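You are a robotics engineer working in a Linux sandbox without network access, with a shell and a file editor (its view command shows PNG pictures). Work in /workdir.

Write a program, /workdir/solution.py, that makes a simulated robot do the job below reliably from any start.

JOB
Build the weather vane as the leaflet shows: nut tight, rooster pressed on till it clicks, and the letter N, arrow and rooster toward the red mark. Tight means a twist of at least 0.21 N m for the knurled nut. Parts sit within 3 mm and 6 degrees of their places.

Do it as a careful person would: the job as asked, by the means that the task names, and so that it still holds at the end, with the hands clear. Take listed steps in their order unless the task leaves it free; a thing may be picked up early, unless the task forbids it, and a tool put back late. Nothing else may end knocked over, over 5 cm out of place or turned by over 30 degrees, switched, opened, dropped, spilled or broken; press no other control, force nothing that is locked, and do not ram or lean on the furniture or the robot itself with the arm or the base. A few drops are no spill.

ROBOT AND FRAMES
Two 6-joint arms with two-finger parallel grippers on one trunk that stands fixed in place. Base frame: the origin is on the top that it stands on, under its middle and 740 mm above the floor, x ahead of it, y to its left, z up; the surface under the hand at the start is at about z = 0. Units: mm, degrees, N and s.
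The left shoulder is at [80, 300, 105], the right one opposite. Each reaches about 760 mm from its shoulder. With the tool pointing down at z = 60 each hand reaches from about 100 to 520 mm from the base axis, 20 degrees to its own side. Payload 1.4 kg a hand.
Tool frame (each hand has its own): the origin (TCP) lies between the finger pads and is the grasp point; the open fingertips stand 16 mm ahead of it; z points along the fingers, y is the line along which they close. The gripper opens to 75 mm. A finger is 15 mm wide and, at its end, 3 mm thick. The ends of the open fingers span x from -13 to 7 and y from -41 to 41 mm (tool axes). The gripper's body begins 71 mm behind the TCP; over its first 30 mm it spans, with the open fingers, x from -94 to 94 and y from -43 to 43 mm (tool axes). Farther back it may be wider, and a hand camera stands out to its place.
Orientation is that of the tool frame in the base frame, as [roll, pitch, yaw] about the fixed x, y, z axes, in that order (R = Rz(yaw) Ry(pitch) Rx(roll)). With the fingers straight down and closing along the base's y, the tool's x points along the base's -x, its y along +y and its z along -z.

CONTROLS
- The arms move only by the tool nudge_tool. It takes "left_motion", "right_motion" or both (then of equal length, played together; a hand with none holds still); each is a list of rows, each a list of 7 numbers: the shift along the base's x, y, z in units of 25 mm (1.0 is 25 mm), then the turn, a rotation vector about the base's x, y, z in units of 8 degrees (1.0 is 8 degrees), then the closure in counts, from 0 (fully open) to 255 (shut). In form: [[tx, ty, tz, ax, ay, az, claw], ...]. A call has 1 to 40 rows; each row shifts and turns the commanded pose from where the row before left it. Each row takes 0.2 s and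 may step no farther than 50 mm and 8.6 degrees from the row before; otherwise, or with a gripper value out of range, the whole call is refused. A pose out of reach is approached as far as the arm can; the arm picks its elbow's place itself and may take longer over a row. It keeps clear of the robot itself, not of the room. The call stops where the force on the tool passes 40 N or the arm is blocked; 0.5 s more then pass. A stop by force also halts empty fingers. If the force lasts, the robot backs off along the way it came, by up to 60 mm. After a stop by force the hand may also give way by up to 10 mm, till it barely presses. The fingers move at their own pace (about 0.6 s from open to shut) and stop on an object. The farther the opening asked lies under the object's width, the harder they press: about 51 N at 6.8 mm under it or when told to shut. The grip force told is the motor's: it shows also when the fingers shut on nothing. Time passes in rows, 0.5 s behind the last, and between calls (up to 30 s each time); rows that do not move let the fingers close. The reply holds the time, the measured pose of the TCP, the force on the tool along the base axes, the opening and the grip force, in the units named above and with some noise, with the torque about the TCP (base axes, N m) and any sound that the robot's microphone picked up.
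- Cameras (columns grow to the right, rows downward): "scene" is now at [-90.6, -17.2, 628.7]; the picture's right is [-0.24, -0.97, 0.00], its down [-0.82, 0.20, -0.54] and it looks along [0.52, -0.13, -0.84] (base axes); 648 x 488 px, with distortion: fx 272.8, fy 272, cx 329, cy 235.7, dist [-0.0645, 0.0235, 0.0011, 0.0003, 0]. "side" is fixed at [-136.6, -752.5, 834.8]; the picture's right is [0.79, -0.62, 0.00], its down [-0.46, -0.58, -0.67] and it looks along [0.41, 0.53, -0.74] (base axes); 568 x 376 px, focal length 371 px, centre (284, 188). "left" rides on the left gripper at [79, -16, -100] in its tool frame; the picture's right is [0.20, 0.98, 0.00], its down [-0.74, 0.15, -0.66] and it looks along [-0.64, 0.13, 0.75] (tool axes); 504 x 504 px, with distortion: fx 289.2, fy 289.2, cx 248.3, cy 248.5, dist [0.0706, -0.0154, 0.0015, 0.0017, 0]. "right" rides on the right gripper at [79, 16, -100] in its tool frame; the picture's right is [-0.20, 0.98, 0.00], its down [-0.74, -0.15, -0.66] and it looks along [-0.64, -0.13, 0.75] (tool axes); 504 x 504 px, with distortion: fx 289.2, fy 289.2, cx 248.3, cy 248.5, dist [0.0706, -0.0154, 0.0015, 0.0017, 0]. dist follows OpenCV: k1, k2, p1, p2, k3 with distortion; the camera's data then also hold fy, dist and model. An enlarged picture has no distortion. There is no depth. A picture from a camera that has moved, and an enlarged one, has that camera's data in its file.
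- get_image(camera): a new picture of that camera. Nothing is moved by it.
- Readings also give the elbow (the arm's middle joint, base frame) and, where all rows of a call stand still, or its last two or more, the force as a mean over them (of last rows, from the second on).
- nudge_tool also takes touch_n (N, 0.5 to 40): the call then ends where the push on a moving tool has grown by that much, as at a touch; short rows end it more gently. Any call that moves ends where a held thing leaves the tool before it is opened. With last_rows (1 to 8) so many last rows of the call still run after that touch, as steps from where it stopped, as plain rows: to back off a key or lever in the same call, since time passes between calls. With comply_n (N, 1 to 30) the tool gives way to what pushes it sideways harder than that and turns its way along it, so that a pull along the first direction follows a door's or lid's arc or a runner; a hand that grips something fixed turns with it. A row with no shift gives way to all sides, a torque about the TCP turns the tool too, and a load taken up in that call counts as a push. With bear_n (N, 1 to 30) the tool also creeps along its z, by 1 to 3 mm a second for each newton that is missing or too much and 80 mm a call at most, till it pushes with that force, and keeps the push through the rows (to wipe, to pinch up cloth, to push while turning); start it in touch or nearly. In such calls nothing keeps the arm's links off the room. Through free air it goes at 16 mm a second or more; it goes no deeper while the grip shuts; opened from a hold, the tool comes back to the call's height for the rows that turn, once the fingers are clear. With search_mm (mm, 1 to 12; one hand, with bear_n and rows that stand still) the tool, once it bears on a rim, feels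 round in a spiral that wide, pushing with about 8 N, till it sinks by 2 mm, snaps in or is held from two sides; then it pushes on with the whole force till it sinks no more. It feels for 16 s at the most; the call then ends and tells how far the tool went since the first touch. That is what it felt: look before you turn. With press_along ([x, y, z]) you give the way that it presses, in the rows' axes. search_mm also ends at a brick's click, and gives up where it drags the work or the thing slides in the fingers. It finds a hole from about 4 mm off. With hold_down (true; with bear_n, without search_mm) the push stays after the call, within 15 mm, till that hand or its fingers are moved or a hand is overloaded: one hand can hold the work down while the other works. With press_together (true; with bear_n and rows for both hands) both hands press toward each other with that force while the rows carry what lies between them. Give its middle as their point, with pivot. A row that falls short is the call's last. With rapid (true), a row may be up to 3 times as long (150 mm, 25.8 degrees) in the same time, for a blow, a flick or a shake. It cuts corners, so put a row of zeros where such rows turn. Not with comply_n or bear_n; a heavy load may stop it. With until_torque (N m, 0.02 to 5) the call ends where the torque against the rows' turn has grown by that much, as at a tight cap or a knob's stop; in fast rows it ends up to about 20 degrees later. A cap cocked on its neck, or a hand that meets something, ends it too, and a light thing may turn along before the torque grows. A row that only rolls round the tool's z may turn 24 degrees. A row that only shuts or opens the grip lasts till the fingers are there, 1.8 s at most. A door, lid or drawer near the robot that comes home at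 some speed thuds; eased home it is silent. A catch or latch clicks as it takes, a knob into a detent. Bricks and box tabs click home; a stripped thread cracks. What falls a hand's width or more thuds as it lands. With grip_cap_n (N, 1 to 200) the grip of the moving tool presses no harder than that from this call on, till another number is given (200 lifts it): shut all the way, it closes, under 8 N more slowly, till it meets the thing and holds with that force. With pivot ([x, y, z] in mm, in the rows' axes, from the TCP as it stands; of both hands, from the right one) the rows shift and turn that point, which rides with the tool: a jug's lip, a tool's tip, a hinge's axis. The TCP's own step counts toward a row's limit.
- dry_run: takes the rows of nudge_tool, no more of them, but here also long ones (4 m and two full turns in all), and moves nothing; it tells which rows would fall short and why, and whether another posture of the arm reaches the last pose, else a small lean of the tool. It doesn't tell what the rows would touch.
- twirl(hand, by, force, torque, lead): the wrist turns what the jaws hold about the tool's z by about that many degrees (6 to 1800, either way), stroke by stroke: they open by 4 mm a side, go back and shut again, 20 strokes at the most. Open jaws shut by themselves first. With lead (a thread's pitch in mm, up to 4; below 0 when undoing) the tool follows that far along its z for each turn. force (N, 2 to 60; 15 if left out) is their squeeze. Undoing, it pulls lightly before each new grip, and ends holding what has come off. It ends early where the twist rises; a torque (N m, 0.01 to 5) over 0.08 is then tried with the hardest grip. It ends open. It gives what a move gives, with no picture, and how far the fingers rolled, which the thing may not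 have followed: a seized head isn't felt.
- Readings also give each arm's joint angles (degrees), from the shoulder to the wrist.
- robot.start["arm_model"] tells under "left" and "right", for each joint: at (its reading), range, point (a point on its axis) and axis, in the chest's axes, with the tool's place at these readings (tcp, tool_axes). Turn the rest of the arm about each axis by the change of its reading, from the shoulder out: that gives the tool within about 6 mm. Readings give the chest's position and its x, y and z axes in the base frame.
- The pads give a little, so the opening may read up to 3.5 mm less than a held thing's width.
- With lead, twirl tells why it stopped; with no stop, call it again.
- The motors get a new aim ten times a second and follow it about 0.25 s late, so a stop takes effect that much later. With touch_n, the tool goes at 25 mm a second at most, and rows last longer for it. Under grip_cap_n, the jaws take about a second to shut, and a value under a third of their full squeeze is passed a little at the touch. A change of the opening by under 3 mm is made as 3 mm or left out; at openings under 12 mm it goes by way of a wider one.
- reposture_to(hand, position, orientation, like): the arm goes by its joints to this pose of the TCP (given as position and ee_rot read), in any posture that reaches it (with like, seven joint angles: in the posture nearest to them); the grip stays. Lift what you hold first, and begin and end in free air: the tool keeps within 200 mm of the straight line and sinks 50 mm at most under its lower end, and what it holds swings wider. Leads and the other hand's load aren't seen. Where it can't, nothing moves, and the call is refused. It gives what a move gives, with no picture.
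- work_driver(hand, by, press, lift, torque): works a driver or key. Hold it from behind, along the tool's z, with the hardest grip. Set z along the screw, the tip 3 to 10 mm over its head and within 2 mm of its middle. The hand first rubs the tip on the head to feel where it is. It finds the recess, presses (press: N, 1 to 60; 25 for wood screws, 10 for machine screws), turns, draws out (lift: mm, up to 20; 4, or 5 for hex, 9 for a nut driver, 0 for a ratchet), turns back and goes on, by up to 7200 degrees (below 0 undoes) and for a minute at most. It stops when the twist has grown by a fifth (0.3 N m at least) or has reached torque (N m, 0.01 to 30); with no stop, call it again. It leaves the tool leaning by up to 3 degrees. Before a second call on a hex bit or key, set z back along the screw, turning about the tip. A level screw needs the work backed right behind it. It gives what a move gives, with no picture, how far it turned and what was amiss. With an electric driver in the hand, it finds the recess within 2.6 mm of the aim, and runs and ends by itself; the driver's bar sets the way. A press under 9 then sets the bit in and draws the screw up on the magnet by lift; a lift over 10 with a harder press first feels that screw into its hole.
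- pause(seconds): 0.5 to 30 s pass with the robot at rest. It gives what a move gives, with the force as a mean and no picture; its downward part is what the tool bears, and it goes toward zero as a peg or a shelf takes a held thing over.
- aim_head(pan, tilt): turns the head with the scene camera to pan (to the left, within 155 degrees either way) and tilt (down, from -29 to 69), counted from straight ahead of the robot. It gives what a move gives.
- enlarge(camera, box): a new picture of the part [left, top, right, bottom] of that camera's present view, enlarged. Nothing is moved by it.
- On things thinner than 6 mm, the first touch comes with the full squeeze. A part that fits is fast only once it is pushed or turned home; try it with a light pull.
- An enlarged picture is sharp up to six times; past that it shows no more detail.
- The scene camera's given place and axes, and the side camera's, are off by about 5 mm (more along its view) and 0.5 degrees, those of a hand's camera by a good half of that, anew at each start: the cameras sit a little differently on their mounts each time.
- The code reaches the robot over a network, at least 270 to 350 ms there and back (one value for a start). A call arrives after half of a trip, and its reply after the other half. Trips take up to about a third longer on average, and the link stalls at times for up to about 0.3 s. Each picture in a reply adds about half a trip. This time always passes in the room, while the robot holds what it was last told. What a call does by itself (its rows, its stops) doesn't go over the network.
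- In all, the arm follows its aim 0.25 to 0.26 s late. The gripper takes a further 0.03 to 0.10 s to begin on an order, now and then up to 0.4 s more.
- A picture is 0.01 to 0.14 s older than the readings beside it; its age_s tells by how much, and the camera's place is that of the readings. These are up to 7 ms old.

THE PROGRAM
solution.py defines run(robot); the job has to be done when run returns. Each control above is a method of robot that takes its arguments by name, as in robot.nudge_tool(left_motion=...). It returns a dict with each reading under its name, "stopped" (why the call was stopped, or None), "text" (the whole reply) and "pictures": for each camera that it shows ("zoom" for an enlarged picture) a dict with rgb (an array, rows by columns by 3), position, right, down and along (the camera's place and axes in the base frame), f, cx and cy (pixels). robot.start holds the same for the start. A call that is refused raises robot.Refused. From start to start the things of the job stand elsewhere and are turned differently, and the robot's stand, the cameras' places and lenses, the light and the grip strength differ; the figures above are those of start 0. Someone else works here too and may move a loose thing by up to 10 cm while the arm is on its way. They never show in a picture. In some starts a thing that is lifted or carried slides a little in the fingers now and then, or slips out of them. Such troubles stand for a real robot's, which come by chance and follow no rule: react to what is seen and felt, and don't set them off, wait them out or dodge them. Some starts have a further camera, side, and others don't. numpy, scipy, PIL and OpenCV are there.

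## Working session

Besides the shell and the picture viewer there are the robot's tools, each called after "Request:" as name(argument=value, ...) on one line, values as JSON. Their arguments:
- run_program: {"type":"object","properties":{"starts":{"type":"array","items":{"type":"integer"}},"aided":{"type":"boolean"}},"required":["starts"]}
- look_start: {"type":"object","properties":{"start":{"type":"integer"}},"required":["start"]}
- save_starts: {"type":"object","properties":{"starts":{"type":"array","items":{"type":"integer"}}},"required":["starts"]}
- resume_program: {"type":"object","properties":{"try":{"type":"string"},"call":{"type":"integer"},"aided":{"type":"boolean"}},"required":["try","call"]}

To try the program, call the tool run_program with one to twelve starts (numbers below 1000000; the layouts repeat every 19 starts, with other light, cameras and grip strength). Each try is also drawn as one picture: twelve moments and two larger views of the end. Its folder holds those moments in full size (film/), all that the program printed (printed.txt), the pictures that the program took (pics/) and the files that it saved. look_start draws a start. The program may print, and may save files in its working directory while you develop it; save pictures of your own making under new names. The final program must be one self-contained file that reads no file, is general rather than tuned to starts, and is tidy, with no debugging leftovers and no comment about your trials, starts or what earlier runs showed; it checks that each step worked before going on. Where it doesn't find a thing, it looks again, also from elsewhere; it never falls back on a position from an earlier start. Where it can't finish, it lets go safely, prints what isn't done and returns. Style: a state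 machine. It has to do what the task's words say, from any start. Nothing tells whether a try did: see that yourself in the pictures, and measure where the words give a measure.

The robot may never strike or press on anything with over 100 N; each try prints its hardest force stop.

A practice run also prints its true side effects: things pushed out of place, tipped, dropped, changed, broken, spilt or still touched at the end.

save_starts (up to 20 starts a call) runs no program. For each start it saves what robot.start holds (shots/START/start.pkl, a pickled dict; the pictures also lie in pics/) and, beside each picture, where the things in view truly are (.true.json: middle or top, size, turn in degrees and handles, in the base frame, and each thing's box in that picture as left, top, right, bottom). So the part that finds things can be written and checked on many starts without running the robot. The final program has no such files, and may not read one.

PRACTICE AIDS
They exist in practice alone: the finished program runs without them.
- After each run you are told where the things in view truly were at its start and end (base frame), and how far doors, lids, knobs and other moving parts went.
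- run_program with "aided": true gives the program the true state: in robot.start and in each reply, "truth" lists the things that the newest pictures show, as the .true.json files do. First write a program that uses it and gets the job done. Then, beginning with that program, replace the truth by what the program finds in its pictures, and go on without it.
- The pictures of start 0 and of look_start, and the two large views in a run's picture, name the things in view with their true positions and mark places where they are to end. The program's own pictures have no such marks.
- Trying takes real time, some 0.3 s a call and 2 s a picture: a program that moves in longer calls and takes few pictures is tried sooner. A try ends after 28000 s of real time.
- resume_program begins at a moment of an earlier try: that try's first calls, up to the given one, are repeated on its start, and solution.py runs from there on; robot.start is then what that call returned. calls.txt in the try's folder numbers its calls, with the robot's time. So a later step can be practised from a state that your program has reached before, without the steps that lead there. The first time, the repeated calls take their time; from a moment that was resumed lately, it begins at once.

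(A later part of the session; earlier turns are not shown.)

```bash
cd /workdir && cat src/s40_plan.py src/s50_rig.py src/s55_grips.py src/s60_skills.py
```

```text
# ---------------------------------------------------------------- clearance and paths

def _rod(a, b, radius, count):
    return [(*p, radius) for p in np.linspace(a, b, count)]


def _finger_balls():
    """Balls (x, y beyond the pad, z, radius) that fill one finger."""
    balls = []
    for z, far, thick in ((13, -10, 4), (6, -13, 5), (-2, -17, 7), (-11, -22, 10), (-22, -30, 14), (-35, -42, 19),
                          (-48, -58, 24), (-60, -94, 24)):
        r = thick / 2
        balls += _rod((9 - r, r, z), (far + r, r, z), r, int(np.ceil((9 - far) / max(thick * 0.8, 5))))
    return np.array(balls)


FINGER_BALLS = _finger_balls()
BODY_BALLS = np.array([(x, y, -84, 15) for x in np.linspace(-80, -8, 5) for y in np.linspace(-30, 30, 4)]
                      + _rod((-44, 0, -115), (-44, 0, -170), 33, 4) + [(-85, 0, -110, 20)])
ARM_BALLS = (np.array(_rod((0, 0, 60), (0, 0, 264), 44, 6)),
             np.array(_rod((-45, 0, 30), (-60, 0, 245), 40, 7)),
             np.array([(0, 0, -30, 38), (45, 0, -74, 36), (70, 0, -74, 30)]))


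def hand_balls(hand, gap):
    camera = np.array([79, 16 * SIDE[hand], -101])
    fingers = [(FINGER_BALLS + (0, gap / 2, 0, 0)) * (1, side, 1, 1) for side in (1, -1)]
    return np.vstack(fingers + [BODY_BALLS, _rod((-5, 0, -135), camera, 7, 9), [(*camera, 18)]])


def place_balls(at, rot, balls):
    """Balls given in a frame (or in many frames at once) in the outer frame."""
    centres = balls[:, :3] @ np.swapaxes(rot, -1, -2) + at[..., None, :]
    return np.concatenate([centres, np.broadcast_to(balls[:, 3:], centres.shape[:-1] + (1,))], -1)


STAND = [post(130, 0, 25), post(60, 0, 600, -10), block(120, 120, 540, 720, -90)] + [
    solid for x, y, _ in SHOULDER.values() for solid in (post(100, 0, 145, x + 5, y), block(80, 205, 0, 8, x, y))]


class Space:
    """The room as one arm meets it, with what its hand holds."""

    def __init__(self, hand, gap, solids, other_joints, load=np.zeros((0, 4))):
        self.hand, self.solids = hand, list(solids) + STAND
        self.tool = np.vstack([hand_balls(hand, gap), load])
        other = HANDS[hand == "right"]
        self.other = np.zeros((0, 4))
        if other_joints is not None:
            coarse = np.array([(-44, 0, -85, 72), (-44, 0, -150, 40), (-15, 0, -25, 58), (70, 0, -104, 32), (25, 0, -120, 22)])
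            self.other = np.vstack([place_balls(*link, balls)
                                    for link, balls in zip(links(other, other_joints), (*ARM_BALLS, coarse))])

    def clearance(self, joints, tips=1):
        """The least distance to anything, for each set of joint angles; that of the fingertips counts tips times."""
        upper, fore, wrist, tool = (place_balls(*link, balls) for link, balls in
                                    zip(links(self.hand, np.atleast_2d(joints)), (*ARM_BALLS, self.tool)))
        balls = np.concatenate([upper[:, 2:], fore, wrist, tool], 1)
        centres, radii = balls[..., :3], balls[..., 3]
        least = centres[..., 2] - radii
        low, high = centres.min((0, 1)), centres.max((0, 1))
        for solid in self.solids:
            middle = solid.frame[:3, 3]
            if norm(middle - np.clip(middle, low, high)) < norm(solid.half) + 100:
                least = np.minimum(least, solid.distance(centres) - radii)
        least[:, -len(self.tool):] *= np.where(self.tool[:, 2] > -15, tips, 1)
        least = least.min(1)
        for mine, theirs, spare in ((balls, self.other[None], 10), (tool, upper, 0)):
            if theirs.shape[1]:
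                squares = (dot(mine[..., :3], mine[..., :3])[:, :, None] + dot(theirs[..., :3], theirs[..., :3])[:, None]
                           - 2 * mine[..., :3] @ np.swapaxes(theirs[..., :3], 1, 2))
                apart = np.sqrt(np.maximum(squares, 0)) - mine[:, :, None, 3] - theirs[:, None, :, 3]
                least = np.minimum(least, apart.min((1, 2)) - spare)
        return least

    def route(self, start, goal, margin=22.0):
        """Joint-space waypoints from start to goal that keep the margin, except where the ends lie closer."""
        ends = np.minimum(self.clearance([start, goal]) - 1, margin)

        def free(a, b):
            way = np.linspace(a, b, int(np.abs(b - a).max() / 2) + 2)
            need = np.minimum(*(end + 0.6 * np.abs(way - q).max(1) for end, q in zip(ends, (start, goal))))
            need = np.minimum(need, margin)
            return all((self.clearance(way[k::4]) >= need[k::4]).all() for k in (2, 0, 1, 3) if len(way) > k)

        if free(start, goal):
            return [goal]
        random = np.random.default_rng(0)
        low = np.maximum(LIMITS[self.hand][:, 0] + 3, np.minimum(start, goal) - 50)
        high = np.minimum(LIMITS[self.hand][:, 1] - 3, np.maximum(start, goal) + 50)
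        low[2] = max(low[2], 30)
        trees = [[start]], [[goal]]
        for turn in range(1500):
            mine, theirs = trees[turn % 2], trees[1 - turn % 2]
            aim = random.uniform(low, high)
            branch = min(mine, key=lambda way: norm(way[-1] - aim))
            new = branch[-1] + (aim - branch[-1]) * min(1, random.uniform(10, 45) / norm(aim - branch[-1]))
            if not free(branch[-1], new):
                continue
            mine.append(branch + [new])
            meeting = min(theirs, key=lambda way: norm(way[-1] - new))
            if free(new, meeting[-1]):
                way = (mine[-1] + meeting[::-1])[::1 if turn % 2 == 0 else -1]
                short = [0]
                while short[-1] < len(way) - 1:
                    short.append(next(k for k in range(len(way) - 1, short[-1], -1)
                                      if k == short[-1] + 1 or free(way[short[-1]], way[k])))
                return [way[k] for k in short[1:]]
        return None


# ---------------------------------------------------------------- moving and looking

STILL = np.zeros(6)
LOW_THINGS = block(2400, 2400, 0, 40)  # travel stays above whatever may lie unseen on the table


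def claw_for(gap):
    return int(np.clip(round(255 * (1 - gap / 75)), 0, 255))


def eased(poses, mm, degrees):
    """Poses along a densely given path, one to a row, beginning and ending slowly."""
    steps = np.array([difference(b, a) for a, b in zip(poses, poses[1:])])
    along = np.r_[0, np.cumsum(np.maximum(norm(steps[:, :3]) / mm, norm(steps[:, 3:]) / degrees) + 1e-9)]
    count = 1
    while (speeds := np.minimum(np.minimum(np.arange(count) + 1, count - np.arange(count)) / 3, 1)).sum() < along[-1]:
        count += 1
    places = np.interp(np.cumsum(speeds) / speeds.sum() * along[-1], along, np.arange(len(poses)))
    return [moved(poses[k], steps[k] * (place - k)) for place, k in zip(places, np.minimum(places.astype(int), len(steps) - 1))]


class Rig:
    """The robot together with all that is believed about it and about the things around it."""

    def __init__(self, robot):
        self.robot, self.belief, self.things = robot, Belief(), {}
        self.arms = {hand: Arm(self.belief, hand, robot.start) for hand in HANDS}
        self.cameras = {name: Camera(self.belief, name, robot.start["pictures"][name], self.arms.get(name))
                        for name in ("scene", *HANDS)}

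    def other(self, arm):
        return self.arms[HANDS[arm.hand == "right"]]

    def note(self, reply):
        for arm in self.arms.values():
            arm.update(reply)
        return reply

    # Moves. Poses are true poses of the tool unless they are called readings.

    def send(self, arm, steps, claws=None, **options):
        """Plays steps (mm and degrees) as rows; the reply of the last call is returned."""
        rows = [[float(value) for value in (*step[:3] / 25, *step[3:] / 8, claw)]
                for step, claw in zip(steps, claws or itertools.repeat(arm.claw))]
        for first in range(0, len(rows), 40):
            reply = self.note(self.robot.nudge_tool(**{arm.hand + "_motion": rows[first:first + 40]}, **options))
            if reply["stopped"]:
                break
        return reply

    def play(self, arm, readings, **options):
        reply = self.send(arm, [difference(b, a) for a, b in zip([arm.read] + readings, readings)], **options)
        if reply["stopped"] and not options:
            raise Trouble(f"the {arm.hand} arm was stopped: {reply['stopped']}")
        return reply

    def glide(self, arm, *poses, mm=15, **options):
        """Straight from pose to pose."""
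        return self.play(arm, eased([arm.read] + [arm.reading_for(where) for where in poses], mm, 5), **options)

    def settle(self, arm, where, mm=0.6, tries=4):
        """Corrects for sag and friction until the tool rests at the pose."""
        for _ in range(tries):
            off = difference(arm.reading_for(where), arm.read)
            if norm(off[:3]) < mm and norm(off[3:]) < mm:
                break
            self.glide(arm, where)

    def space(self, arm, gap=None, without=(), extra=(), loaded=False):
        """The room for this arm: every known thing but those named and those that are held."""
        held = [other.load for other in self.arms.values()]
        solids = [solid for thing in self.things.values() if thing not in held and thing not in without for solid in thing.solids()]
        load = np.zeros((0, 4))
        if loaded and arm.load:
            points = carry(arm.load.relative(), arm.load.shape.hull(10))
            load = np.c_[points, np.full(len(points), 3)]
        return Space(arm.hand, arm.gap if gap is None else gap, solids + list(extra), self.other(arm).true_joints(), load)

    def travel(self, arm, where):
        """Takes the tool to a pose on a way that keeps clear of everything."""
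        gap = max(arm.gap, 75 * (1 - arm.claw / 255))
        way = self.space(arm, gap, extra=[LOW_THINGS], loaded=True).route(arm.true_joints(), backward(arm.hand, where))
        if way is None:
            raise Trouble(f"no clear way for the {arm.hand} arm")
        corners = [arm.joints] + [arm.joints_for(forward(arm.hand, joints)) for joints in way[:-1]] + [arm.joints_for(where)]
        readings = []
        for a, b in zip(corners, corners[1:]):
            dense = [forward(arm.hand, joints) for joints in np.linspace(a, b, int(np.abs(b - a).max() / 3) + 2)]
            readings += eased(dense, *((30, 6) if arm.load else (42, 8)))
        self.play(arm, readings)

    def grip(self, arm, gap, **options):
        arm.claw = claw_for(gap)
        return self.send(arm, [STILL], **options)

    # Looks.

    def picture(self, camera, points=None, margin=10):
        """A new picture, enlarged around the points if there are any."""
        if points is None:
            view = View(self.robot.get_image(camera=camera.name)["pictures"][camera.name])
        else:
            view = View(self.robot.enlarge(camera=camera.name, box=camera.box(points, margin))["pictures"]["zoom"])
        if camera.arm:
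            camera.arm.set_read(view.given @ inverse(camera.mount))
        else:
            camera.mount = view.given
        for arm in self.arms.values():
            if arm is camera.arm or arm.load:
                arm.refresh()
        return view

    def faces(self, without=None):
        """All that can hide a thing from a camera."""
        return np.vstack([arm.faces() for arm in self.arms.values() if arm is not without]
                         + [carry(thing.pose(), thing.shape.faces) for thing in self.things.values()
                            if thing is not without and thing.name not in ("can", "leaflet")])

    def match(self, camera, view, thing, doubt=STILL):
        """Lays a thing on a picture, allowing that it has moved by the doubt (mm and degrees, in its parent's axes)."""
        expected, covariance = self.belief.expect(lambda: inverse(camera.pose()) @ thing.pose())
        eye = inverse(camera.pose())
        root = np.kron(np.eye(2), (eye @ thing.parent.pose() if thing.parent else eye)[:3, :3]) * doubt
        match = Match(view, thing.shape, expected, covariance + model_noise(expected) + root @ root.T, carry(eye, self.faces(thing)))
        match.surprise = match.distance(covariance + model_noise(expected))
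        return match

    def observe(self, camera, view, thing, doubt=STILL, least=0.55):
        """Learns a thing's pose from a picture; tells whether it was seen."""
        match = self.match(camera, view, thing, doubt)
        if match.found < least or match.count < 25:
            return False
        if match.surprise > 4 and thing.name == "base":
            self.belief.loosen((camera.name, "drift" if camera.arm else "mount"), Arm.DRIFT)
        elif match.surprise > 4 and doubt is STILL:
            return False
        elif match.surprise > 4:
            self.belief.loosen(thing.name, doubt, thing.anchor[:3, :3].T)
        self.belief.learn(lambda: inverse(camera.pose()) @ thing.pose(), match.pose, match.information, match.pull,
                          model_noise(match.pose))
        return True

    def calibrate_camera(self, arm):
        """Finds how a hand's camera sits on its mount from the fingers in its picture."""
        camera, fingers = self.cameras[arm.hand], finger_shape(arm.gap)
        view = self.picture(camera, carry(arm.pose(), fingers.hull()), 12)
        match = Match(view, fingers, *self.belief.expect(lambda: inverse(camera.seat())), np.zeros((0, 3, 3)))
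        if match.found > 0.5:
            self.belief.learn(lambda: inverse(camera.seat()), match.pose, match.information, match.pull,
                              np.diag(np.square([0.2, 0.6, 0.8, 0.5, 0.5, 0.3])))
        return match.found > 0.5


# ---------------------------------------------------------------- the leaflet's steps and how each part is held

ANY_TURN = range(0, 360, 15)
QUARTERS = (0, 90, 180, 270)
STANDOFF = shift(z=-55)


class Hold:
    """A grip on a part: the tool's pose in the part's frame, the part's width there, and how unwelcome the grip is."""

    def __init__(self, centre, yaw, tilt, ahead, width, cost=0.0):
        self.tool = tool_pose(centre, yaw, tilt) @ shift(z=-ahead)
        self.tilt, self.width, self.cost = tilt, width, cost
        self.opening = float(np.clip(width + 24, 40, 75))


class Part:
    """A step of the leaflet: the part goes to its seat on the host, which it first meets at the entry height above it."""

    def __init__(self, name, host, seat, entry, holds, same=(0,), pull=10):
        self.name, self.host, self.seat, self.entry, self.holds, self.same, self.pull = name, host, seat, entry, holds, same, pull
        self.turns = ANY_TURN if name in ("arrow", "rooster") else same
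        self.shortfalls = [self.shortfall(hold) if host == "mast" else 0 for hold in holds]

    def shortfall(self, hold):
        """How far above the seat the hand has to stop, because the mast's tip would meet its palm."""
        balls = place_balls(hold.tool[:3, 3] + self.seat[:3, 3], hold.tool[:3, :3], BODY_BALLS)
        return next(rise for rise in range(0, 200, 2)
                    if (SHAPES["mast"].solids[-1].distance(balls[:, :3] + rise * UP) - balls[:, 3]).min() > 4)


def on_mast(name, height, holds, same=ANY_TURN):
    return Part(name, "mast", shift(z=height), 176 - height, holds, same)


def on_cross(name, bearing, turn, edges, same=(0,)):
    """A letter is held by its faces or by its edges, which lie at these two places along it."""
    holds = [Hold((0, 0, 19), yaw, tilt, 5, 6, abs(tilt - 30) / 50) for yaw in (0, 180) for tilt in (15, 23, 31, 39, 47)]
    holds += [Hold((np.mean(edges), 0, 16), yaw, tilt, 6, np.ptp(edges), 0.3 + abs(tilt - 33) / 50)
              for yaw in (90, 270) for tilt in (17, 25, 33, 41, 48)]
    return Part(name, "cross", spin(bearing) @ shift(85.2, 0, 18) @ spin(turn - bearing), 13, holds, same, 22)


PARTS = [
    Part("mast", "base", shift(z=55), 32, [Hold((0, 0, z), 0, tilt, 0, 12, cost) for z, tilt, cost in
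                                           ((45, 62, 0), (70, 57, 0.1), (95, 47, 0.3), (105, 38, 0.3), (112, 28, 0.3))], QUARTERS, 42),
    on_mast("sleeve", 6, [Hold((0, 0, 16), 0, tilt, 5, 28) for tilt in (30, 36, 42, 46)]),
    on_mast("large ball", 31, [Hold((0, 0, 25), 0, tilt, 3, 56) for tilt in (30, 36, 42, 46, 50)]),
    on_mast("cross", 81, [Hold((0, 0, 18), 0, tilt, 11, 24.8, abs(tilt - 38) / 50) for tilt in (22, 30, 38, 45)], QUARTERS),
    on_cross("S", 180, 0, (-14.9, 15)), on_cross("N", 0, 0, (-15, 15)),
    on_cross("W", 90, 90, (-20.2, 20.2), (0, 180)), on_cross("E", 270, 90, (-13.2, 14.8)),
    on_mast("small ball", 105, [Hold((0, 0, 16), 0, tilt, 5, 40, abs(tilt - 35) / 50) for tilt in (20, 28, 35, 42)]),
    on_mast("nut", 137, [Hold((0, 0, 9), 0, tilt, 12, 30.7, abs(tilt - 33) / 50) for tilt in (20, 26, 33, 40)]),
    on_mast("arrow", 151, [Hold((0, 0, 39), yaw, tilt, 9, 21.8, abs(tilt - 40) / 50) for yaw in (90, 270) for tilt in (33, 40, 47, 55)]
            + [Hold((0, 0, 22), yaw, tilt, 6, 21.7, 0.4) for yaw in (0, 180) for tilt in (25, 32)], (0,)),
    Part("rooster", "arrow", shift(z=46), 12, [Hold((x, 0, 40), yaw, tilt, 4, 6, abs(tilt - 50) / 50)
                                               for x, yaw in ((-4, 0), (3, 180)) for tilt in (42, 50, 58, 65)], pull=22)]


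class Plan:
    """Which arm takes a part, with which hold, from which side, and how the part is turned at its goal."""

    def __init__(self, cost, arm, part, index, side, turn):
        self.cost, self.arm, self.side, self.turn = cost, arm, side, turn
        self.hold, self.shortfall = part.holds[index], part.shortfalls[index]


def strain(space, poses):
    """How awkward each list of tool poses is; infinite where one is out of reach or too close to something."""
    poses = np.array(poses)
    joints = backward(space.hand, poses)
    room = joint_room(space.hand, joints).min(-1)
    cost, able = np.full(room.shape, np.inf), room > 4
    if able.any():
        clear = np.concatenate([space.clearance(some.reshape(-1, 6), 4).reshape(len(some), -1).min(1)
                                for some in np.array_split(joints[able], able.sum() // 30 + 1)])
        twisted = np.square(joints[able][..., 4:] / 100).sum(-1).max(-1)
        cost[able] = np.where(clear > 3, 2 * np.maximum(1 - clear / 20, 0) ** 2 + np.maximum(1 - room[able] / 20, 0) ** 2
                              + 0.5 * twisted, np.inf)
    return cost


def pick_poses(where, hold, pull):
    grip = where @ hold.tool
    return [grip @ STANDOFF, grip @ shift(z=-25), grip, shift(z=pull) @ grip]


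def place_poses(goal, tool, low, high):
    return [goal @ shift(z=rise) @ tool for rise in (high, (low + high) / 2, low)] + [goal @ shift(z=low) @ tool @ shift(z=-40)]


def pick_costs(rig, arm, part, thing):
    """The strain of picking, for each hold and each side."""
    space = rig.space(arm, max(hold.opening for hold in part.holds), [thing])
    return strain(space, [[pick_poses(thing.pose() @ spin(side), hold, part.pull) for side in part.same] for hold in part.holds])


def place_costs(rig, arm, part, thing, tools, shortfalls):
    """The strain of placing, for each of these tool poses on the part and each turn."""
    seat = rig.things[part.host].pose() @ part.seat
    space = rig.space(arm, max(hold.width for hold in part.holds) + 12, [thing])
    cost = strain(space, [[place_poses(seat @ spin(turn), tool, low, part.entry + 12) for turn in part.turns]
                          for tool, low in zip(tools, shortfalls)])
    if part.name in ("arrow", "rooster"):
        cost += np.abs(wrap(np.array(part.turns))) / 60 + (np.array(part.turns) != 0)
    return cost + np.array(shortfalls)[:, None] / 25


def plan_part(rig, part, arms=None):
    """The best way to take a part straight to its seat, or None."""
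    thing, plans = rig.things[part.name], []
    for arm in arms or rig.arms.values():
        picks = pick_costs(rig, arm, part, thing)
        places = place_costs(rig, arm, part, thing, [hold.tool for hold in part.holds], part.shortfalls)
        plans += [Plan(picks[k].min() + places[k].min() + hold.cost, arm, part, k,
                       part.same[picks[k].argmin()], part.turns[places[k].argmin()]) for k, hold in enumerate(part.holds)]
    best = min(plans, key=lambda plan: plan.cost)
    return best if np.isfinite(best.cost) else None


# ---------------------------------------------------------------- skills

SLID = np.array([2.5, 0.5, 2.5, 1.5, 4, 1.5])  # how far a thing may slide between the fingers, in the tool's axes
NUDGED = np.array([4, 4, 0.5, 1, 1, 4])


def park(rig, arm, swings=(40, 55, 25, 70, 10)):
    """Folds the arm up at its own side."""
    options = np.array([(-SIDE[arm.hand] * swing, -25, 100, 70, 0, 0) for swing in swings], float)
    joints = options[np.argmax(np.minimum(rig.space(arm, loaded=True).clearance(options), 50))]
    if np.abs(arm.true_joints() - joints).max() > 8:
        rig.travel(arm, forward(arm.hand, joints))


def facing(camera, point, yaw, tilt, distance):
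    """The tool pose at which the hand's camera has a point in good view."""
    where = tool_pose((0, 0, 0), yaw, tilt)
    return shift(*point - carry(where @ camera.seat(), unit((0, -0.3, 1)) * distance)) @ where


def bearing_of(vector):
    return np.arctan2(vector[1], vector[0]) / DEG


def viewpoint(rig, arm, points, options, costs):
    """Among options (yaw, tilt, distance), the cheapest free tool pose from which the points can be seen, or None."""
    camera = rig.cameras[arm.hand]
    poses = np.array([facing(camera, points.mean(0), *option) for option in options])
    joints = backward(arm.hand, poses)
    space, faces = rig.space(arm, extra=[LOW_THINGS], loaded=True), rig.faces(arm)
    best, least = None, np.inf
    for k in np.argsort(costs, kind="stable"):
        if costs[k] < least and joint_room(arm.hand, joints[k]) > 7 and space.clearance(joints[k])[0] > 35:
            eye = inverse(poses[k] @ camera.seat())
            cost = costs[k] + 4 * hidden(carry(eye, points), carry(eye, faces), 25).mean()
            if cost < least:
                best, least = poses[k], cost
    return best


def look(rig, camera, doubts, around=None, margin=8):
    """One enlarged picture of some things, each with its doubt; returns those that were seen."""
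    if around is None:
        around = np.vstack([carry(thing.pose(), thing.shape.hull()) for thing in doubts])
    view = rig.picture(camera, around, margin)
    return [thing for thing, doubt in doubts.items() if rig.observe(camera, view, thing, doubt)]


def calibrate(rig, arm):
    """Learns an arm's errors by looking at the base from several sides."""
    base, seen = rig.things["base"], 0
    for wish in ((0, 15, 260), (-55, 15, 230), (0, 45, 220), (55, 15, 230), (0, -10, 230)):
        changes = grid((0, -20, 20, -45, 45), (0, -12, 12, -25, 25, 40), (0, 50, 110, 180))
        ahead = bearing_of(base.pose()[:3, 3] - SHOULDER[arm.hand])
        where = viewpoint(rig, arm, carry(base.pose(), circle(40, 20)), changes + wish + (ahead, 0, 0), norm(changes / (20, 12, 50)))
        if where is not None:
            rig.travel(arm, where)
            if not arm.calibrated:
                arm.calibrated = rig.calibrate_camera(arm)
            seen += len(look(rig, rig.cameras[arm.hand], {base: STILL}, margin=15 if seen else 50))
    if seen < 2:
        raise Trouble(f"the {arm.hand} hand's camera did not find the base")


def pick(rig, part, plan):
    arm, thing, hold = plan.arm, rig.things[part.name], plan.hold
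    camera = rig.cameras[arm.hand]
    thing.pass_to(thing.parent, spin(plan.side))
    arm.claw = claw_for(hold.opening)
    rig.travel(arm, thing.pose() @ hold.tool @ STANDOFF)
    for back in (20, 0):
        near = [other for other in rig.things.values() if other is not thing and thing.parent in (other, other.parent) and thing.parent]
        if thing not in look(rig, camera, {**dict.fromkeys(near, STILL), thing: NUDGED}, carry(thing.pose(), thing.shape.hull()), 15):
            raise Trouble(f"the {part.name} is not where it was")
        rig.glide(arm, thing.pose() @ hold.tool @ shift(z=-back), mm=12)
    rig.settle(arm, thing.pose() @ hold.tool)
    rig.grip(arm, 0)
    if abs(arm.gap - hold.width + 1.5) > 3.5:
        raise Trouble(f"the fingers missed the {part.name}")
    thing.pass_to(arm)
    arm.load = thing
    rig.belief.loosen(thing.name, (0.5, 1.5, 0.5, 1, 1, 1), thing.anchor[:3, :3].T)
    rig.glide(arm, shift(z=part.pull + 8) @ arm.pose(), mm=10)


def goal_of(rig, part, plan, rise):
    """The tool's pose when the held part is this far above its seat."""
    goal = rig.things[part.host].pose() @ part.seat @ spin(plan.turn) @ shift(z=rise)
    return goal @ inverse(plan.arm.load.relative())


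def bearers(thing):
    """The thing and all that it rests on, from below."""
    return bearers(thing.parent) + [thing] if thing else []


def watch(rig, arm, points):
    """Sends the other hand to where its camera sees the points across this hand's line of sight."""
    watcher = rig.other(arm)
    along = bearing_of(points.mean(0) - rig.cameras[arm.hand].pose()[:3, 3])
    options = grid(range(-180, 180, 15), (20, 32, 44, 55, 65), (170, 220, 280, 350, 430))
    costs = 2.5 * np.cos((options[:, 0] - along) * DEG) ** 2 + np.abs(options[:, 1] - 48) / 40 + options[:, 2] / 200
    where = viewpoint(rig, watcher, points, options, costs)
    if where is None:
        return rig.cameras["scene"]
    watcher.claw = 0
    rig.travel(watcher, where)
    return rig.cameras[watcher.hand]


def line_up(rig, part, plan):
    arm, thing, host = plan.arm, rig.things[part.name], rig.things[part.host]
    rig.travel(arm, goal_of(rig, part, plan, part.entry + 16))
    foot = part.entry if part.host != "mast" else 0
    mouth = carry(host.pose() @ part.seat, circle(12, 0) + np.arange(8)[:, None] * UP * 3 + UP * (part.entry - foot - 6))
    cameras = watch(rig, arm, mouth), rig.cameras[arm.hand]
    doubts = {**dict.fromkeys(bearers(host)[-2:], STILL), thing: SLID}
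    for _ in range(4):
        for camera in cameras:
            look(rig, camera, doubts, np.vstack([mouth - 20 * UP, mouth + 55 * UP]), 25)
        off = difference(goal_of(rig, part, plan, part.entry + 5), arm.pose())
        if norm(off[:2]) < 0.8 and abs(off[2]) < 2 and norm(off[3:]) < 1:
            break
        rig.settle(arm, goal_of(rig, part, plan, part.entry + 5))
    return cameras


def let_go(rig, part, plan):
    arm, thing = plan.arm, rig.things[part.name]
    rig.grip(arm, plan.hold.width + 14)
    thing.put(rig.things[part.host], part.seat @ spin(plan.turn), (0.5, 0.5, 0.7, 1.2, 1.2, 2.5))
    arm.load = None
    rig.glide(arm, arm.pose() @ shift(z=-45))
```

```bash
cd /workdir && cat solution.py dev/harness.py dev/sim.py dev/dv.py dev/devrob.py dev/lib.py mont.py; ls runs/009_start9 runs/007_start9 shots shots/0 2>/dev/null | head -80
```

```text
import sys;sys.path.insert(0,'/workdir/dev')
from harness import *
def simple(rig,name):
    part=PART[name];plan=plan_part(rig,part);arm=plan.arm;LOG('PLAN',name,arm.hand,plan.hold.tilt,plan.side,plan.turn,plan.cost)
    park(rig,rig.other(arm));pick(rig,part,plan)
    cams=line_up(rig,part,plan)
    checkpoint(rig,'lined '+name,plan=plan)
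    for rise in [r for r in (part.entry-6,part.entry-20,part.entry-40,part.entry-80) if r>plan.shortfall+8]+[plan.shortfall]:
        rig.glide(arm,goal_of(rig,part,plan,rise),mm=6)
        off=difference(arm.pose(),goal_of(rig,part,plan,rise));LOG('rise',rise,off)
        if off[2]>4: raise Trouble('blocked')
    let_go(rig,part,plan)
    th=rig.things[name]
    for c in cams: look(rig,c,{**dict.fromkeys(bearers(th.parent)[-2:],STILL),th:NUDGED},carry(th.pose(),th.shape.hull()),30)
    LOG('SEAT',name,difference(th.relative(),part.seat))
    checkpoint(rig,name)
def run(robot):
    rig,_=restore(robot,'/workdir/runs/007_start9/ck_cal.pkl')
    for n in ('mast','sleeve','large ball','cross'): simple(rig,n)
"""Logging, overlays and checkpoints for practice runs."""
from sim import *
import lib,sys,os,re
class Proxy:
    def __init__(s,robot,n=0): s.r=robot;s.n=n;s.start=robot.start;s.Refused=robot.Refused;s.last=None;s.verbose=False;s.truth={}
    def __getattr__(s,name):
        def call(**kw):
            r=getattr(s.r,name)(**kw);s.n+=1
            for t in r.get('truth') or []: s.truth[TN.get(t['name'],t['name'])]=t
            if name=='nudge_tool':
                s.last=r;h='left' if 'left_motion' in kw else 'right';rows=np.array(kw[h+'_motion']);opt={k:v for k,v in kw.items() if 'motion' not in k}
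                extra=r['text'].split('\n')
                extra=' | '.join(l for l in extra if not l.startswith(('left_','right_','t:','chest','head')) and 'joints allow' not in l)
                LOG('#%d t%.1f %s n%d d%s c%d %s -> p%s F%s M%s gap%.1f/%.0f %s'%(s.n,r['t'],h[0],len(rows),np.round(rows[:,:6].sum(0)*[25,25,25,8,8,8],1),rows[-1,6],opt or '',r[h+'_position'],r.get(h+'_mean force') or r[h+'_contact_force'],r[h+'_torque'],r[h+'_finger_gap'],r[h+'_finger_force'],extra))
            return r
        return call
def LOG(*a):
    with open('log.txt','a') as f: print(re.sub(' +',' ',' '.join(map(str,a))),file=f)
def overlay(view,shape,where,faces,col,im,k=1):
    e=Edges(view,shape,where,faces,1500)
    for u in e.pixels:
        u=(u+0.5)*k-0.5;cv2.circle(im,(int(u[0]*16),int(u[1]*16)),7,col,-1,cv2.LINE_AA,4)
_M=lib.Match.__init__
CUR={'robot':None}
def _match(self,view,shape,expected,covariance,faces,*a,**k):
    t0=time.process_time();_M(self,view,shape,expected,covariance,faces,*a,**k)
    if CUR['robot'] is None: return
    name=next((n for n,s in SHAPES.items() if s is shape),'other');n=CUR['robot'].n
    if not hasattr(view,'im'): view.im=(255*(view.rgb[...,::-1]/255.)**0.75).astype(np.uint8)
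    overlay(view,shape,self.pose,faces,(0,255,0) if self.found>0.55 else (0,0,255),view.im)
    os.makedirs('ov',exist_ok=True);cv2.imwrite('ov/%04d.jpg'%n,view.im,[1,90])
    if self.count:
        os.makedirs('m',exist_ok=True)
        if not os.path.exists('m/%04d.png'%n): cv2.imwrite('m/%04d.png'%n,view.rgb[...,::-1])
        near=faces[(faces[...,2].min(1)<expected[2,3]+150)].astype(np.float32)
        pickle.dump(dict(focal=view.focal,centre=view.centre,name=name,expected=expected,covariance=covariance,faces=near,pose=self.pose,found=self.found),open('m/%04d_%s.pkl'%(n,name),'wb'))
    if self.count: LOG('   @%d %-10s found %.2f n%d off%s sd%s cpu%.1f'%(n,name,self.found,self.count,np.round(difference(self.pose,expected),1),np.round(np.sqrt(np.diag(covariance)),1),time.process_time()-t0))
lib.Match.__init__=_match
def begin(robot,n=0):
    p=CUR['robot']=Proxy(robot,n);return p
def checkpoint(rig,tag,**more):
    r=rig.robot;rig.robot=None
    pickle.dump((rig,r.n,more),open('ck_%s.pkl'%tag.replace(' ','_'),'wb'));rig.robot=r;LOG('== checkpoint',tag,'call',r.n);print('ck',tag,r.n,end='; ')
def restore(robot,path):
    rig,n,more=pickle.load(open(path,'rb'));rig.robot=begin(robot,n)
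    for t in rig.things.values(): t.shape=SHAPES[t.name]
    return rig,more
def which_start():
    return int(os.path.basename(os.getcwd()).split('start')[1].split('_')[0])
PART={p.name:p for p in PARTS}

def load_match(f):
    d=pickle.load(open(f,'rb'));rgb=cv2.imread(f[:f.rindex('/')+5]+'.png')[...,::-1]
    d['view']=View(dict(right=(1,0,0),down=(0,1,0),along=(0,0,1),position=(0,0,0),f=d['focal'][0],fy=d['focal'][1],cx=d['centre'][0]+.5,cy=d['centre'][1]+.5,rgb=rgb));d['file']=f
    return d
"""Offline stand-in: a rig with true things and parked arms."""
from devrob import *
import time
BASES={0:(340,-102,-85),1:(332,-150,-85),2:(392,2,-95),3:(416,-146,-40),4:(392,-298,-90),5:(348,-250,-90),6:(388,-194,-90),7:(380,202,-90),8:(396,-102,-90),9:(396,-98,-90),10:(388,-102,-90),11:(332,-142,-90),12:(396,50,-90),13:(384,-90,-90),14:(396,-10,-90),15:(396,2,-90),16:(384,2,-90),17:(380,-102,-90),18:(388,-190,-90)}
def true_pose(n,t):
    F=pose(rz(t['yaw']),[*t['centre'][:2],t['foot_top_z'][0]])
    return F@{'mast':shift(z=32),'rooster':shift(8.5,0,12),'arrow':shift(-6.7),'can':shift(x=70),'leaflet':shift(y=-90),**{k:shift(z=13) for k in 'SNWE'}}.get(n,np.eye(4))
def add(rig,n,F,parent=None,spread=ON_TABLE):
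    t=rig.things[n]=Thing(rig.belief,n);t.put(parent,F,spread);return t
def from_truth(rig,s):
    T=truth0(s)
    for n,t in T.items():
        if n not in SLOTS: add(rig,n,true_pose(n,t))
    for n in SLOTS: add(rig,n,SLOTS[n],rig.things['holder'],(.5,.5,.4,1.2,1.2,1.5))
    b=BASES[s%19];add(rig,'base',pose(rz(b[2]),(b[0],b[1],0)))
class R0: pass
def offline(s):
    r=R0();r.start=pickle.load(open(f'/workdir/shots/{s}/start.pkl','rb'));rig=Rig(r);from_truth(rig,s)
    for h,a in rig.arms.items(): a.set_read(forward(h,[-SIDE[h]*45,-25,100,70,0,0]))
    return rig
if __name__=='__main__':
    print([(p.name,p.shortfalls) for p in PARTS if any(p.shortfalls)])
    for s in range(19):
        rig=offline(s);o=[];t0=time.time()
        for p in PARTS:
            pl=plan_part(rig,p)
            o.append(p.name[:3]+':'+('%s%d/%.1f%s'%(pl.arm.hand[0].upper()+('e' if p.host=='cross' and pl.hold.width>9 else ''),pl.hold.tilt,pl.cost-pl.shortfall/25,'@%d'%pl.turn if p.name in('arrow','rooster') and pl.turn else '') if pl else 'NONE'))
            rig.things[p.name].put(rig.things[p.host],p.seat,ON_TABLE)
        print(s,' '.join(o),'%.1fs'%(time.time()-t0))
from devrob import *
from oldfit import fit,edges_of,best_shift_old
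sys_path=None
import sys;sys.path.insert(0,'/workdir')
from mont import mont
def draw(view,things,others=[],scale=1,gamma=0.7,crop=None,col=(0,255,0),most=3000):
    im=(255*(view.rgb[...,::-1]/255.)**gamma).astype(np.uint8)
    im=cv2.resize(im,None,fx=scale,fy=scale,interpolation=cv2.INTER_CUBIC)
    es=edges_of(view,list(things),list(others),most) if things else []
    for e in es:
        for u in e.pixels:
            u=(u+0.5)*scale-0.5;cv2.circle(im,(int(u[0]*16),int(u[1]*16)),8,col,-1,cv2.LINE_AA,4)
    if crop and es:
        P=np.vstack([e.pixels for e in es])*scale
        if len(P):
            a=np.maximum(P.min(0)-crop,0).astype(int);b=(P.max(0)+crop).astype(int);im=im[a[1]:b[1],a[0]:b[0]]
    return im
def fitto(im,w,h=None):
    h=h or w;s=min(w/im.shape[1],h/im.shape[0]);return cv2.resize(im,None,fx=s,fy=s,interpolation=cv2.INTER_AREA if s<1 else cv2.INTER_CUBIC)
def readpose(st,h):
    a=st[h+'_ee_rot'];return pose(rz(a[2])@ry(a[1])@rx(a[0]),st[h+'_position'])
def info(*s): return np.diag(1/np.array(s,float)**2)
def finger0(gap,s):
    F=Shape()
    F.prism([(7,16),(-10,16),(-60,-48),(-94,-62),(-94,-70),(12,-70)],0,4,BLACK,pose(rx(90),(0,s*gap/2+(4 if s>0 else 0),0)))
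    F.prism([(s*gap/2,16),(s*(gap/2+3),16),(s*(gap/2+8),-7),(s*(gap/2+25),-48),(s*(gap/2+25),-70),(s*gap/2,-70)],0,11,BLACK,pose(np.array([[0,0,1],[1,0,0],[0,1,0.]])))
    F.box(104,90,-100,-64,BLACK,-41)
    return F
def dimfit(make,p,obs,free,reach=1.5,rounds=3,prior=(50,50,50,50,50,50),verbose=True):
    """Joint fit of dimensions p (dict) and per-picture poses. obs: list of [view, where, others]."""
    p=dict(p)
    for it in range(rounds):
        sh=make(**p);A=np.eye(len(free))*0.05;b=np.zeros(len(free))
        alt=[]
        for k in free:
            q=dict(p);q[k]+=0.01;alt.append(make(**q))
        sup=[]
        for o in obs:
            view,where,others=o[:3];pr=o[3] if len(o)>3 else prior
            x,_,es=fit(lambda x:[(view,[(sh,moved(where,x))],others)],np.zeros(6),np.zeros(6),info(*pr),(reach,))
            o[1]=where=moved(where,x);sup.append(es[0].found)
            if es[0].found<0.4: continue
            e=edges_of(view,[(sh,where)],others,1500)[0];e.search(max(3,reach*e.scale))
            miss,w,J=e.pull(where,max(1.2,0.35*e.scale));eye=inverse(where)[:3,3]
            from scipy.spatial import cKDTree
            P0=sh.outline_from(eye)[0];cols=[]
            for s2 in alt:
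                P1=s2.outline_from(eye)[0];dd,ii=cKDTree(P1).query(e.points);dP=(P1[ii]-e.points)*(dd<0.05)[:,None]/0.01
                cols.append(dot(J[:,:3],dP@where[:3,:3].T))
            K=np.array(cols).T;w=w/np.hypot(0.4,0.12*e.scale)**2*25/w.sum()
            H=J.T@(J*w[:,None])+info(*pr);X=J.T@(K*w[:,None]);S=np.linalg.solve(H,X)
            A+=K.T@(K*w[:,None])-X.T@S;b+=K.T@(w*miss)-S.T@(J.T@(w*miss))
        dx=np.linalg.solve(A,b)*1.3
        for k,v in zip(free,dx): p[k]+=float(np.clip(v,-1.5,1.5))
    if verbose: print({k:(round(p[k],2),round(float(s),2)) for k,s in zip(free,np.sqrt(np.diag(np.linalg.inv(A))))},'support',np.round(np.percentile(sup,[0,25,50,100]),2))
    return p
_slopes0=View.slopes;_recent=[]
def _slopes(self,blur):
    if self in _recent: _recent.remove(self)
    _recent.append(self)
    while len(_recent)>10: _recent.pop(0)._slopes={}
    return _slopes0(self,blur)
View.slopes=_slopes
from lib import *
import pickle,json
class Dev:
    """Exploration helper (uses truth)."""
    def __init__(s,robot):
        s.r=robot;s.last=robot.start;s.claw={'left':0,'right':0};s.log=[];s.truth={};s.note(robot.start)
        s.cam=dict(robot.start.get('pictures',{}));s.extra=[];s.load={h:np.zeros((0,4)) for h in HANDS};s.skip=set()
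        s.mount={h:inverse(s.pose(h))@campose(s.cam[h]) for h in HANDS if h in s.cam}
    def note(s,r):
        for t in r.get('truth') or []: s.truth[t['name']]=t
        if 'left_position' in r: s.last=r
        return r
    def pose(s,h):
        a=s.last[h+'_ee_rot'];return pose(rz(a[2])@ry(a[1])@rx(a[0]),s.last[h+'_position'])
    def q(s,h): return backward(h,s.pose(h))
    def solids(s):
        o=list(s.extra)
        for n,t in s.truth.items():
            if n in s.skip: continue
            F=pose(rz(t['yaw']),t['centre'])
            if 'leaflet' in n: o.append(Solid(F@pose(rx(-36)),420,20,330))
            elif 'can' in n: o+=[Solid(F@shift(x=70),260,150,302),Solid(F,459,40,302)]
            else: o.append(Solid(F,*t['size']))
        return o
    def space(s,h):
        return Space(h,s.last[h+'_finger_gap'],s.solids(),s.q(HANDS[h=='right']),s.load[h])
    def rows(s,h,Ms,**kw):
        cur=s.pose(h);rows=[]
        for M in Ms:
            d=difference(M,cur);rows.append([float(x) for x in np.r_[d[:3]/25,d[3:]/8]]+[s.claw[h]]);cur=M
        for i in range(0,len(rows),40):
            s.note(s.r.nudge_tool(**{h+'_motion':rows[i:i+40]},**kw))
            if s.last['stopped']: print('STOP',s.last['stopped']);break
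        return s.last
    def line(s,h,M,mm=25,deg=6,**kw):
        c=s.pose(h);d=difference(M,c)
        n=int(max(1,np.ceil(norm(d[:3])/mm),np.ceil(norm(d[3:])/deg)))
        return s.rows(h,[moved(c,d*k/n) for k in range(1,n+1)],**kw)
    def go(s,h,M,margin=25):
        g=backward(h,M) if M.ndim==2 else M
        way=s.space(h).route(s.q(h),g,margin)
        if way is None: print('no route');return None
        Ms=[];a=s.q(h)
        for b in way:
            n=1
            while 1:
                P=[forward(h,x) for x in np.linspace(a,b,n+1)];d=np.array([difference(A,B) for A,B in zip(P[1:],P)])
                if norm(d[:,:3]).max()<40 and norm(d[:,3:]).max()<7.5: break
                n+=1
            Ms+=P[1:];a=b
        return s.rows(h,Ms)
    def grip(s,h,c,n=1,**kw):
        s.claw[h]=c;return s.note(s.r.nudge_tool(**{h+'_motion':[[0,0,0,0,0,0,c]]*n},**kw))
    def state(s): return {k:v for k,v in s.last.items() if k not in('pictures','text','truth')}
    def img(s,name,tag=''):
        r=s.note(s.r.get_image(camera=name));s.cam[name]=r['pictures'][name];s.log.append((tag,name,s.cam[name],s.state(),dict(s.truth)));return s.cam[name]
    def curcam(s,name):
        c=dict(s.cam[name])
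        if name in HANDS:
            M=s.pose(name)@s.mount[name];c.update(position=M[:3,3],right=M[:3,0],down=M[:3,1],along=M[:3,2])
        return c
    def zoom(s,name,P,size,tag=''):
        c=s.curcam(name);u=proj(c,P)[0];H,W=c['rgb'].shape[:2]
        w=min(W,max(W/6,size*c['f']/((np.array(P)-c['position'])@c['along'])));h=w*H/W
        x=min(max(u[0]-w/2,0),W-w);y=min(max(u[1]-h/2,0),H-h)
        r=s.note(s.r.enlarge(camera=name,box=[float(v) for v in (x,y,x+w,y+h)]));s.log.append((tag,name,r['pictures']['zoom'],s.state(),dict(s.truth)));return r['pictures']['zoom']
    def lookpose(s,h,P,dist,yaw,tilt,px=(0,-0.35)):
        M=tool_pose((0,0,0),yaw,tilt);C=M@s.mount[h]
        M[:3,3]=np.array(P,float)-C[:3,3]-C[:3,:3]@unit([px[0],px[1],1])*dist;return M
    def ok(s,h,M,c=25):
        q=backward(h,M);return joint_room(h,q)>3 and s.space(h).clearance(q)[0]>c
    def save(s): pickle.dump(s.log,open('log.pkl','wb'))
    def show(s,tag,h):
        r=s.last;print(tag,'t',r['t'],r[h+'_position'],r[h+'_ee_rot'],'F',r[h+'_contact_force'],'M',r[h+'_torque'],'gap',r[h+'_finger_gap'],r[h+'_finger_force'],r['stopped'])
def campose(c): return pose(np.array([c['right'],c['down'],c['along']]).T,c['position'])
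def proj(c,P):
    P=np.atleast_2d(P)-np.array(c['position']);z=P@np.array(c['along']);x=P@np.array(c['right'])/z;y=P@np.array(c['down'])/z
    if 'dist' in c:
        k1,k2,p1,p2,k3=c['dist'];r2=x*x+y*y;g=1+k1*r2+k2*r2**2+k3*r2**3
        x,y=x*g+2*p1*x*y+p2*(r2+2*x*x),y*g+p1*(r2+2*y*y)+2*p2*x*y
    return np.c_[c['f']*x+c['cx'],c.get('fy',c['f'])*y+c['cy']]
TN={'vane mast':'mast','spacer sleeve':'sleeve','large copper ball':'large ball','compass cross':'cross','north letter':'N','east letter':'E','south letter':'S','west letter':'W','small copper ball':'small ball','vane arrow':'arrow','knurled nut':'nut','copper rooster':'rooster','arrow stand':'stand','letter holder':'holder','weather vane leaflet':'leaflet','porch watering can':'can'}
def truth0(s):
    import glob
    T={}
    for f in glob.glob(f'/workdir/shots/{s%19}/pics/*.true.json'):
        d=json.load(open(f))
        for t in d['things']:
            if t['name'] in TN: T[TN[t['name']]]=t
    return T
import glob,os
for _f in sorted(glob.glob('/workdir/src/s*.py')):
    exec(compile(open(_f).read(),_f,'exec'),globals())
np.set_printoptions(precision=2,suppress=True,linewidth=200)
import sys,cv2,numpy as np,glob,os
def mont(files,out,cols=3,w=None,label=True):
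    ims=[]
    for f in files:
        im=cv2.imread(f) if isinstance(f,str) else f.copy()
        if w: im=cv2.resize(im,(w,int(im.shape[0]*w/im.shape[1])),interpolation=cv2.INTER_AREA)
        if label and isinstance(f,str): cv2.putText(im,os.path.basename(f)[:-4],(4,16),0,0.5,(0,0,255),1,cv2.LINE_AA)
        ims.append(im)
    H=max(i.shape[0] for i in ims);W=max(i.shape[1] for i in ims)
    rows=(len(ims)+cols-1)//cols
    M=np.zeros((rows*H,cols*W,3),np.uint8)
    for k,im in enumerate(ims):
        r,c=divmod(k,cols);M[r*H:r*H+im.shape[0],c*W:c*W+im.shape[1]]=im
    cv2.imwrite(out,M)
if __name__=='__main__':
    mont(sys.argv[4:],sys.argv[1],int(sys.argv[2]),int(sys.argv[3]) or None)
runs/007_start9:
calls.txt
ck_cal.pkl
ck_lined.pkl
ck_mast.pkl
ck_picked.pkl
film
film.png
log.txt
ov
pics
printed.txt
solution.py

runs/009_start9:
calls.txt
ck_lined_mast.pkl
film
film.png
log.txt
ov
pics
printed.txt
solution.py

shots:
0
1
10
11
12
13
14
15
16
17
18
2
3
4
5
6
7
8
9

shots/0:
pics
start.pkl
```

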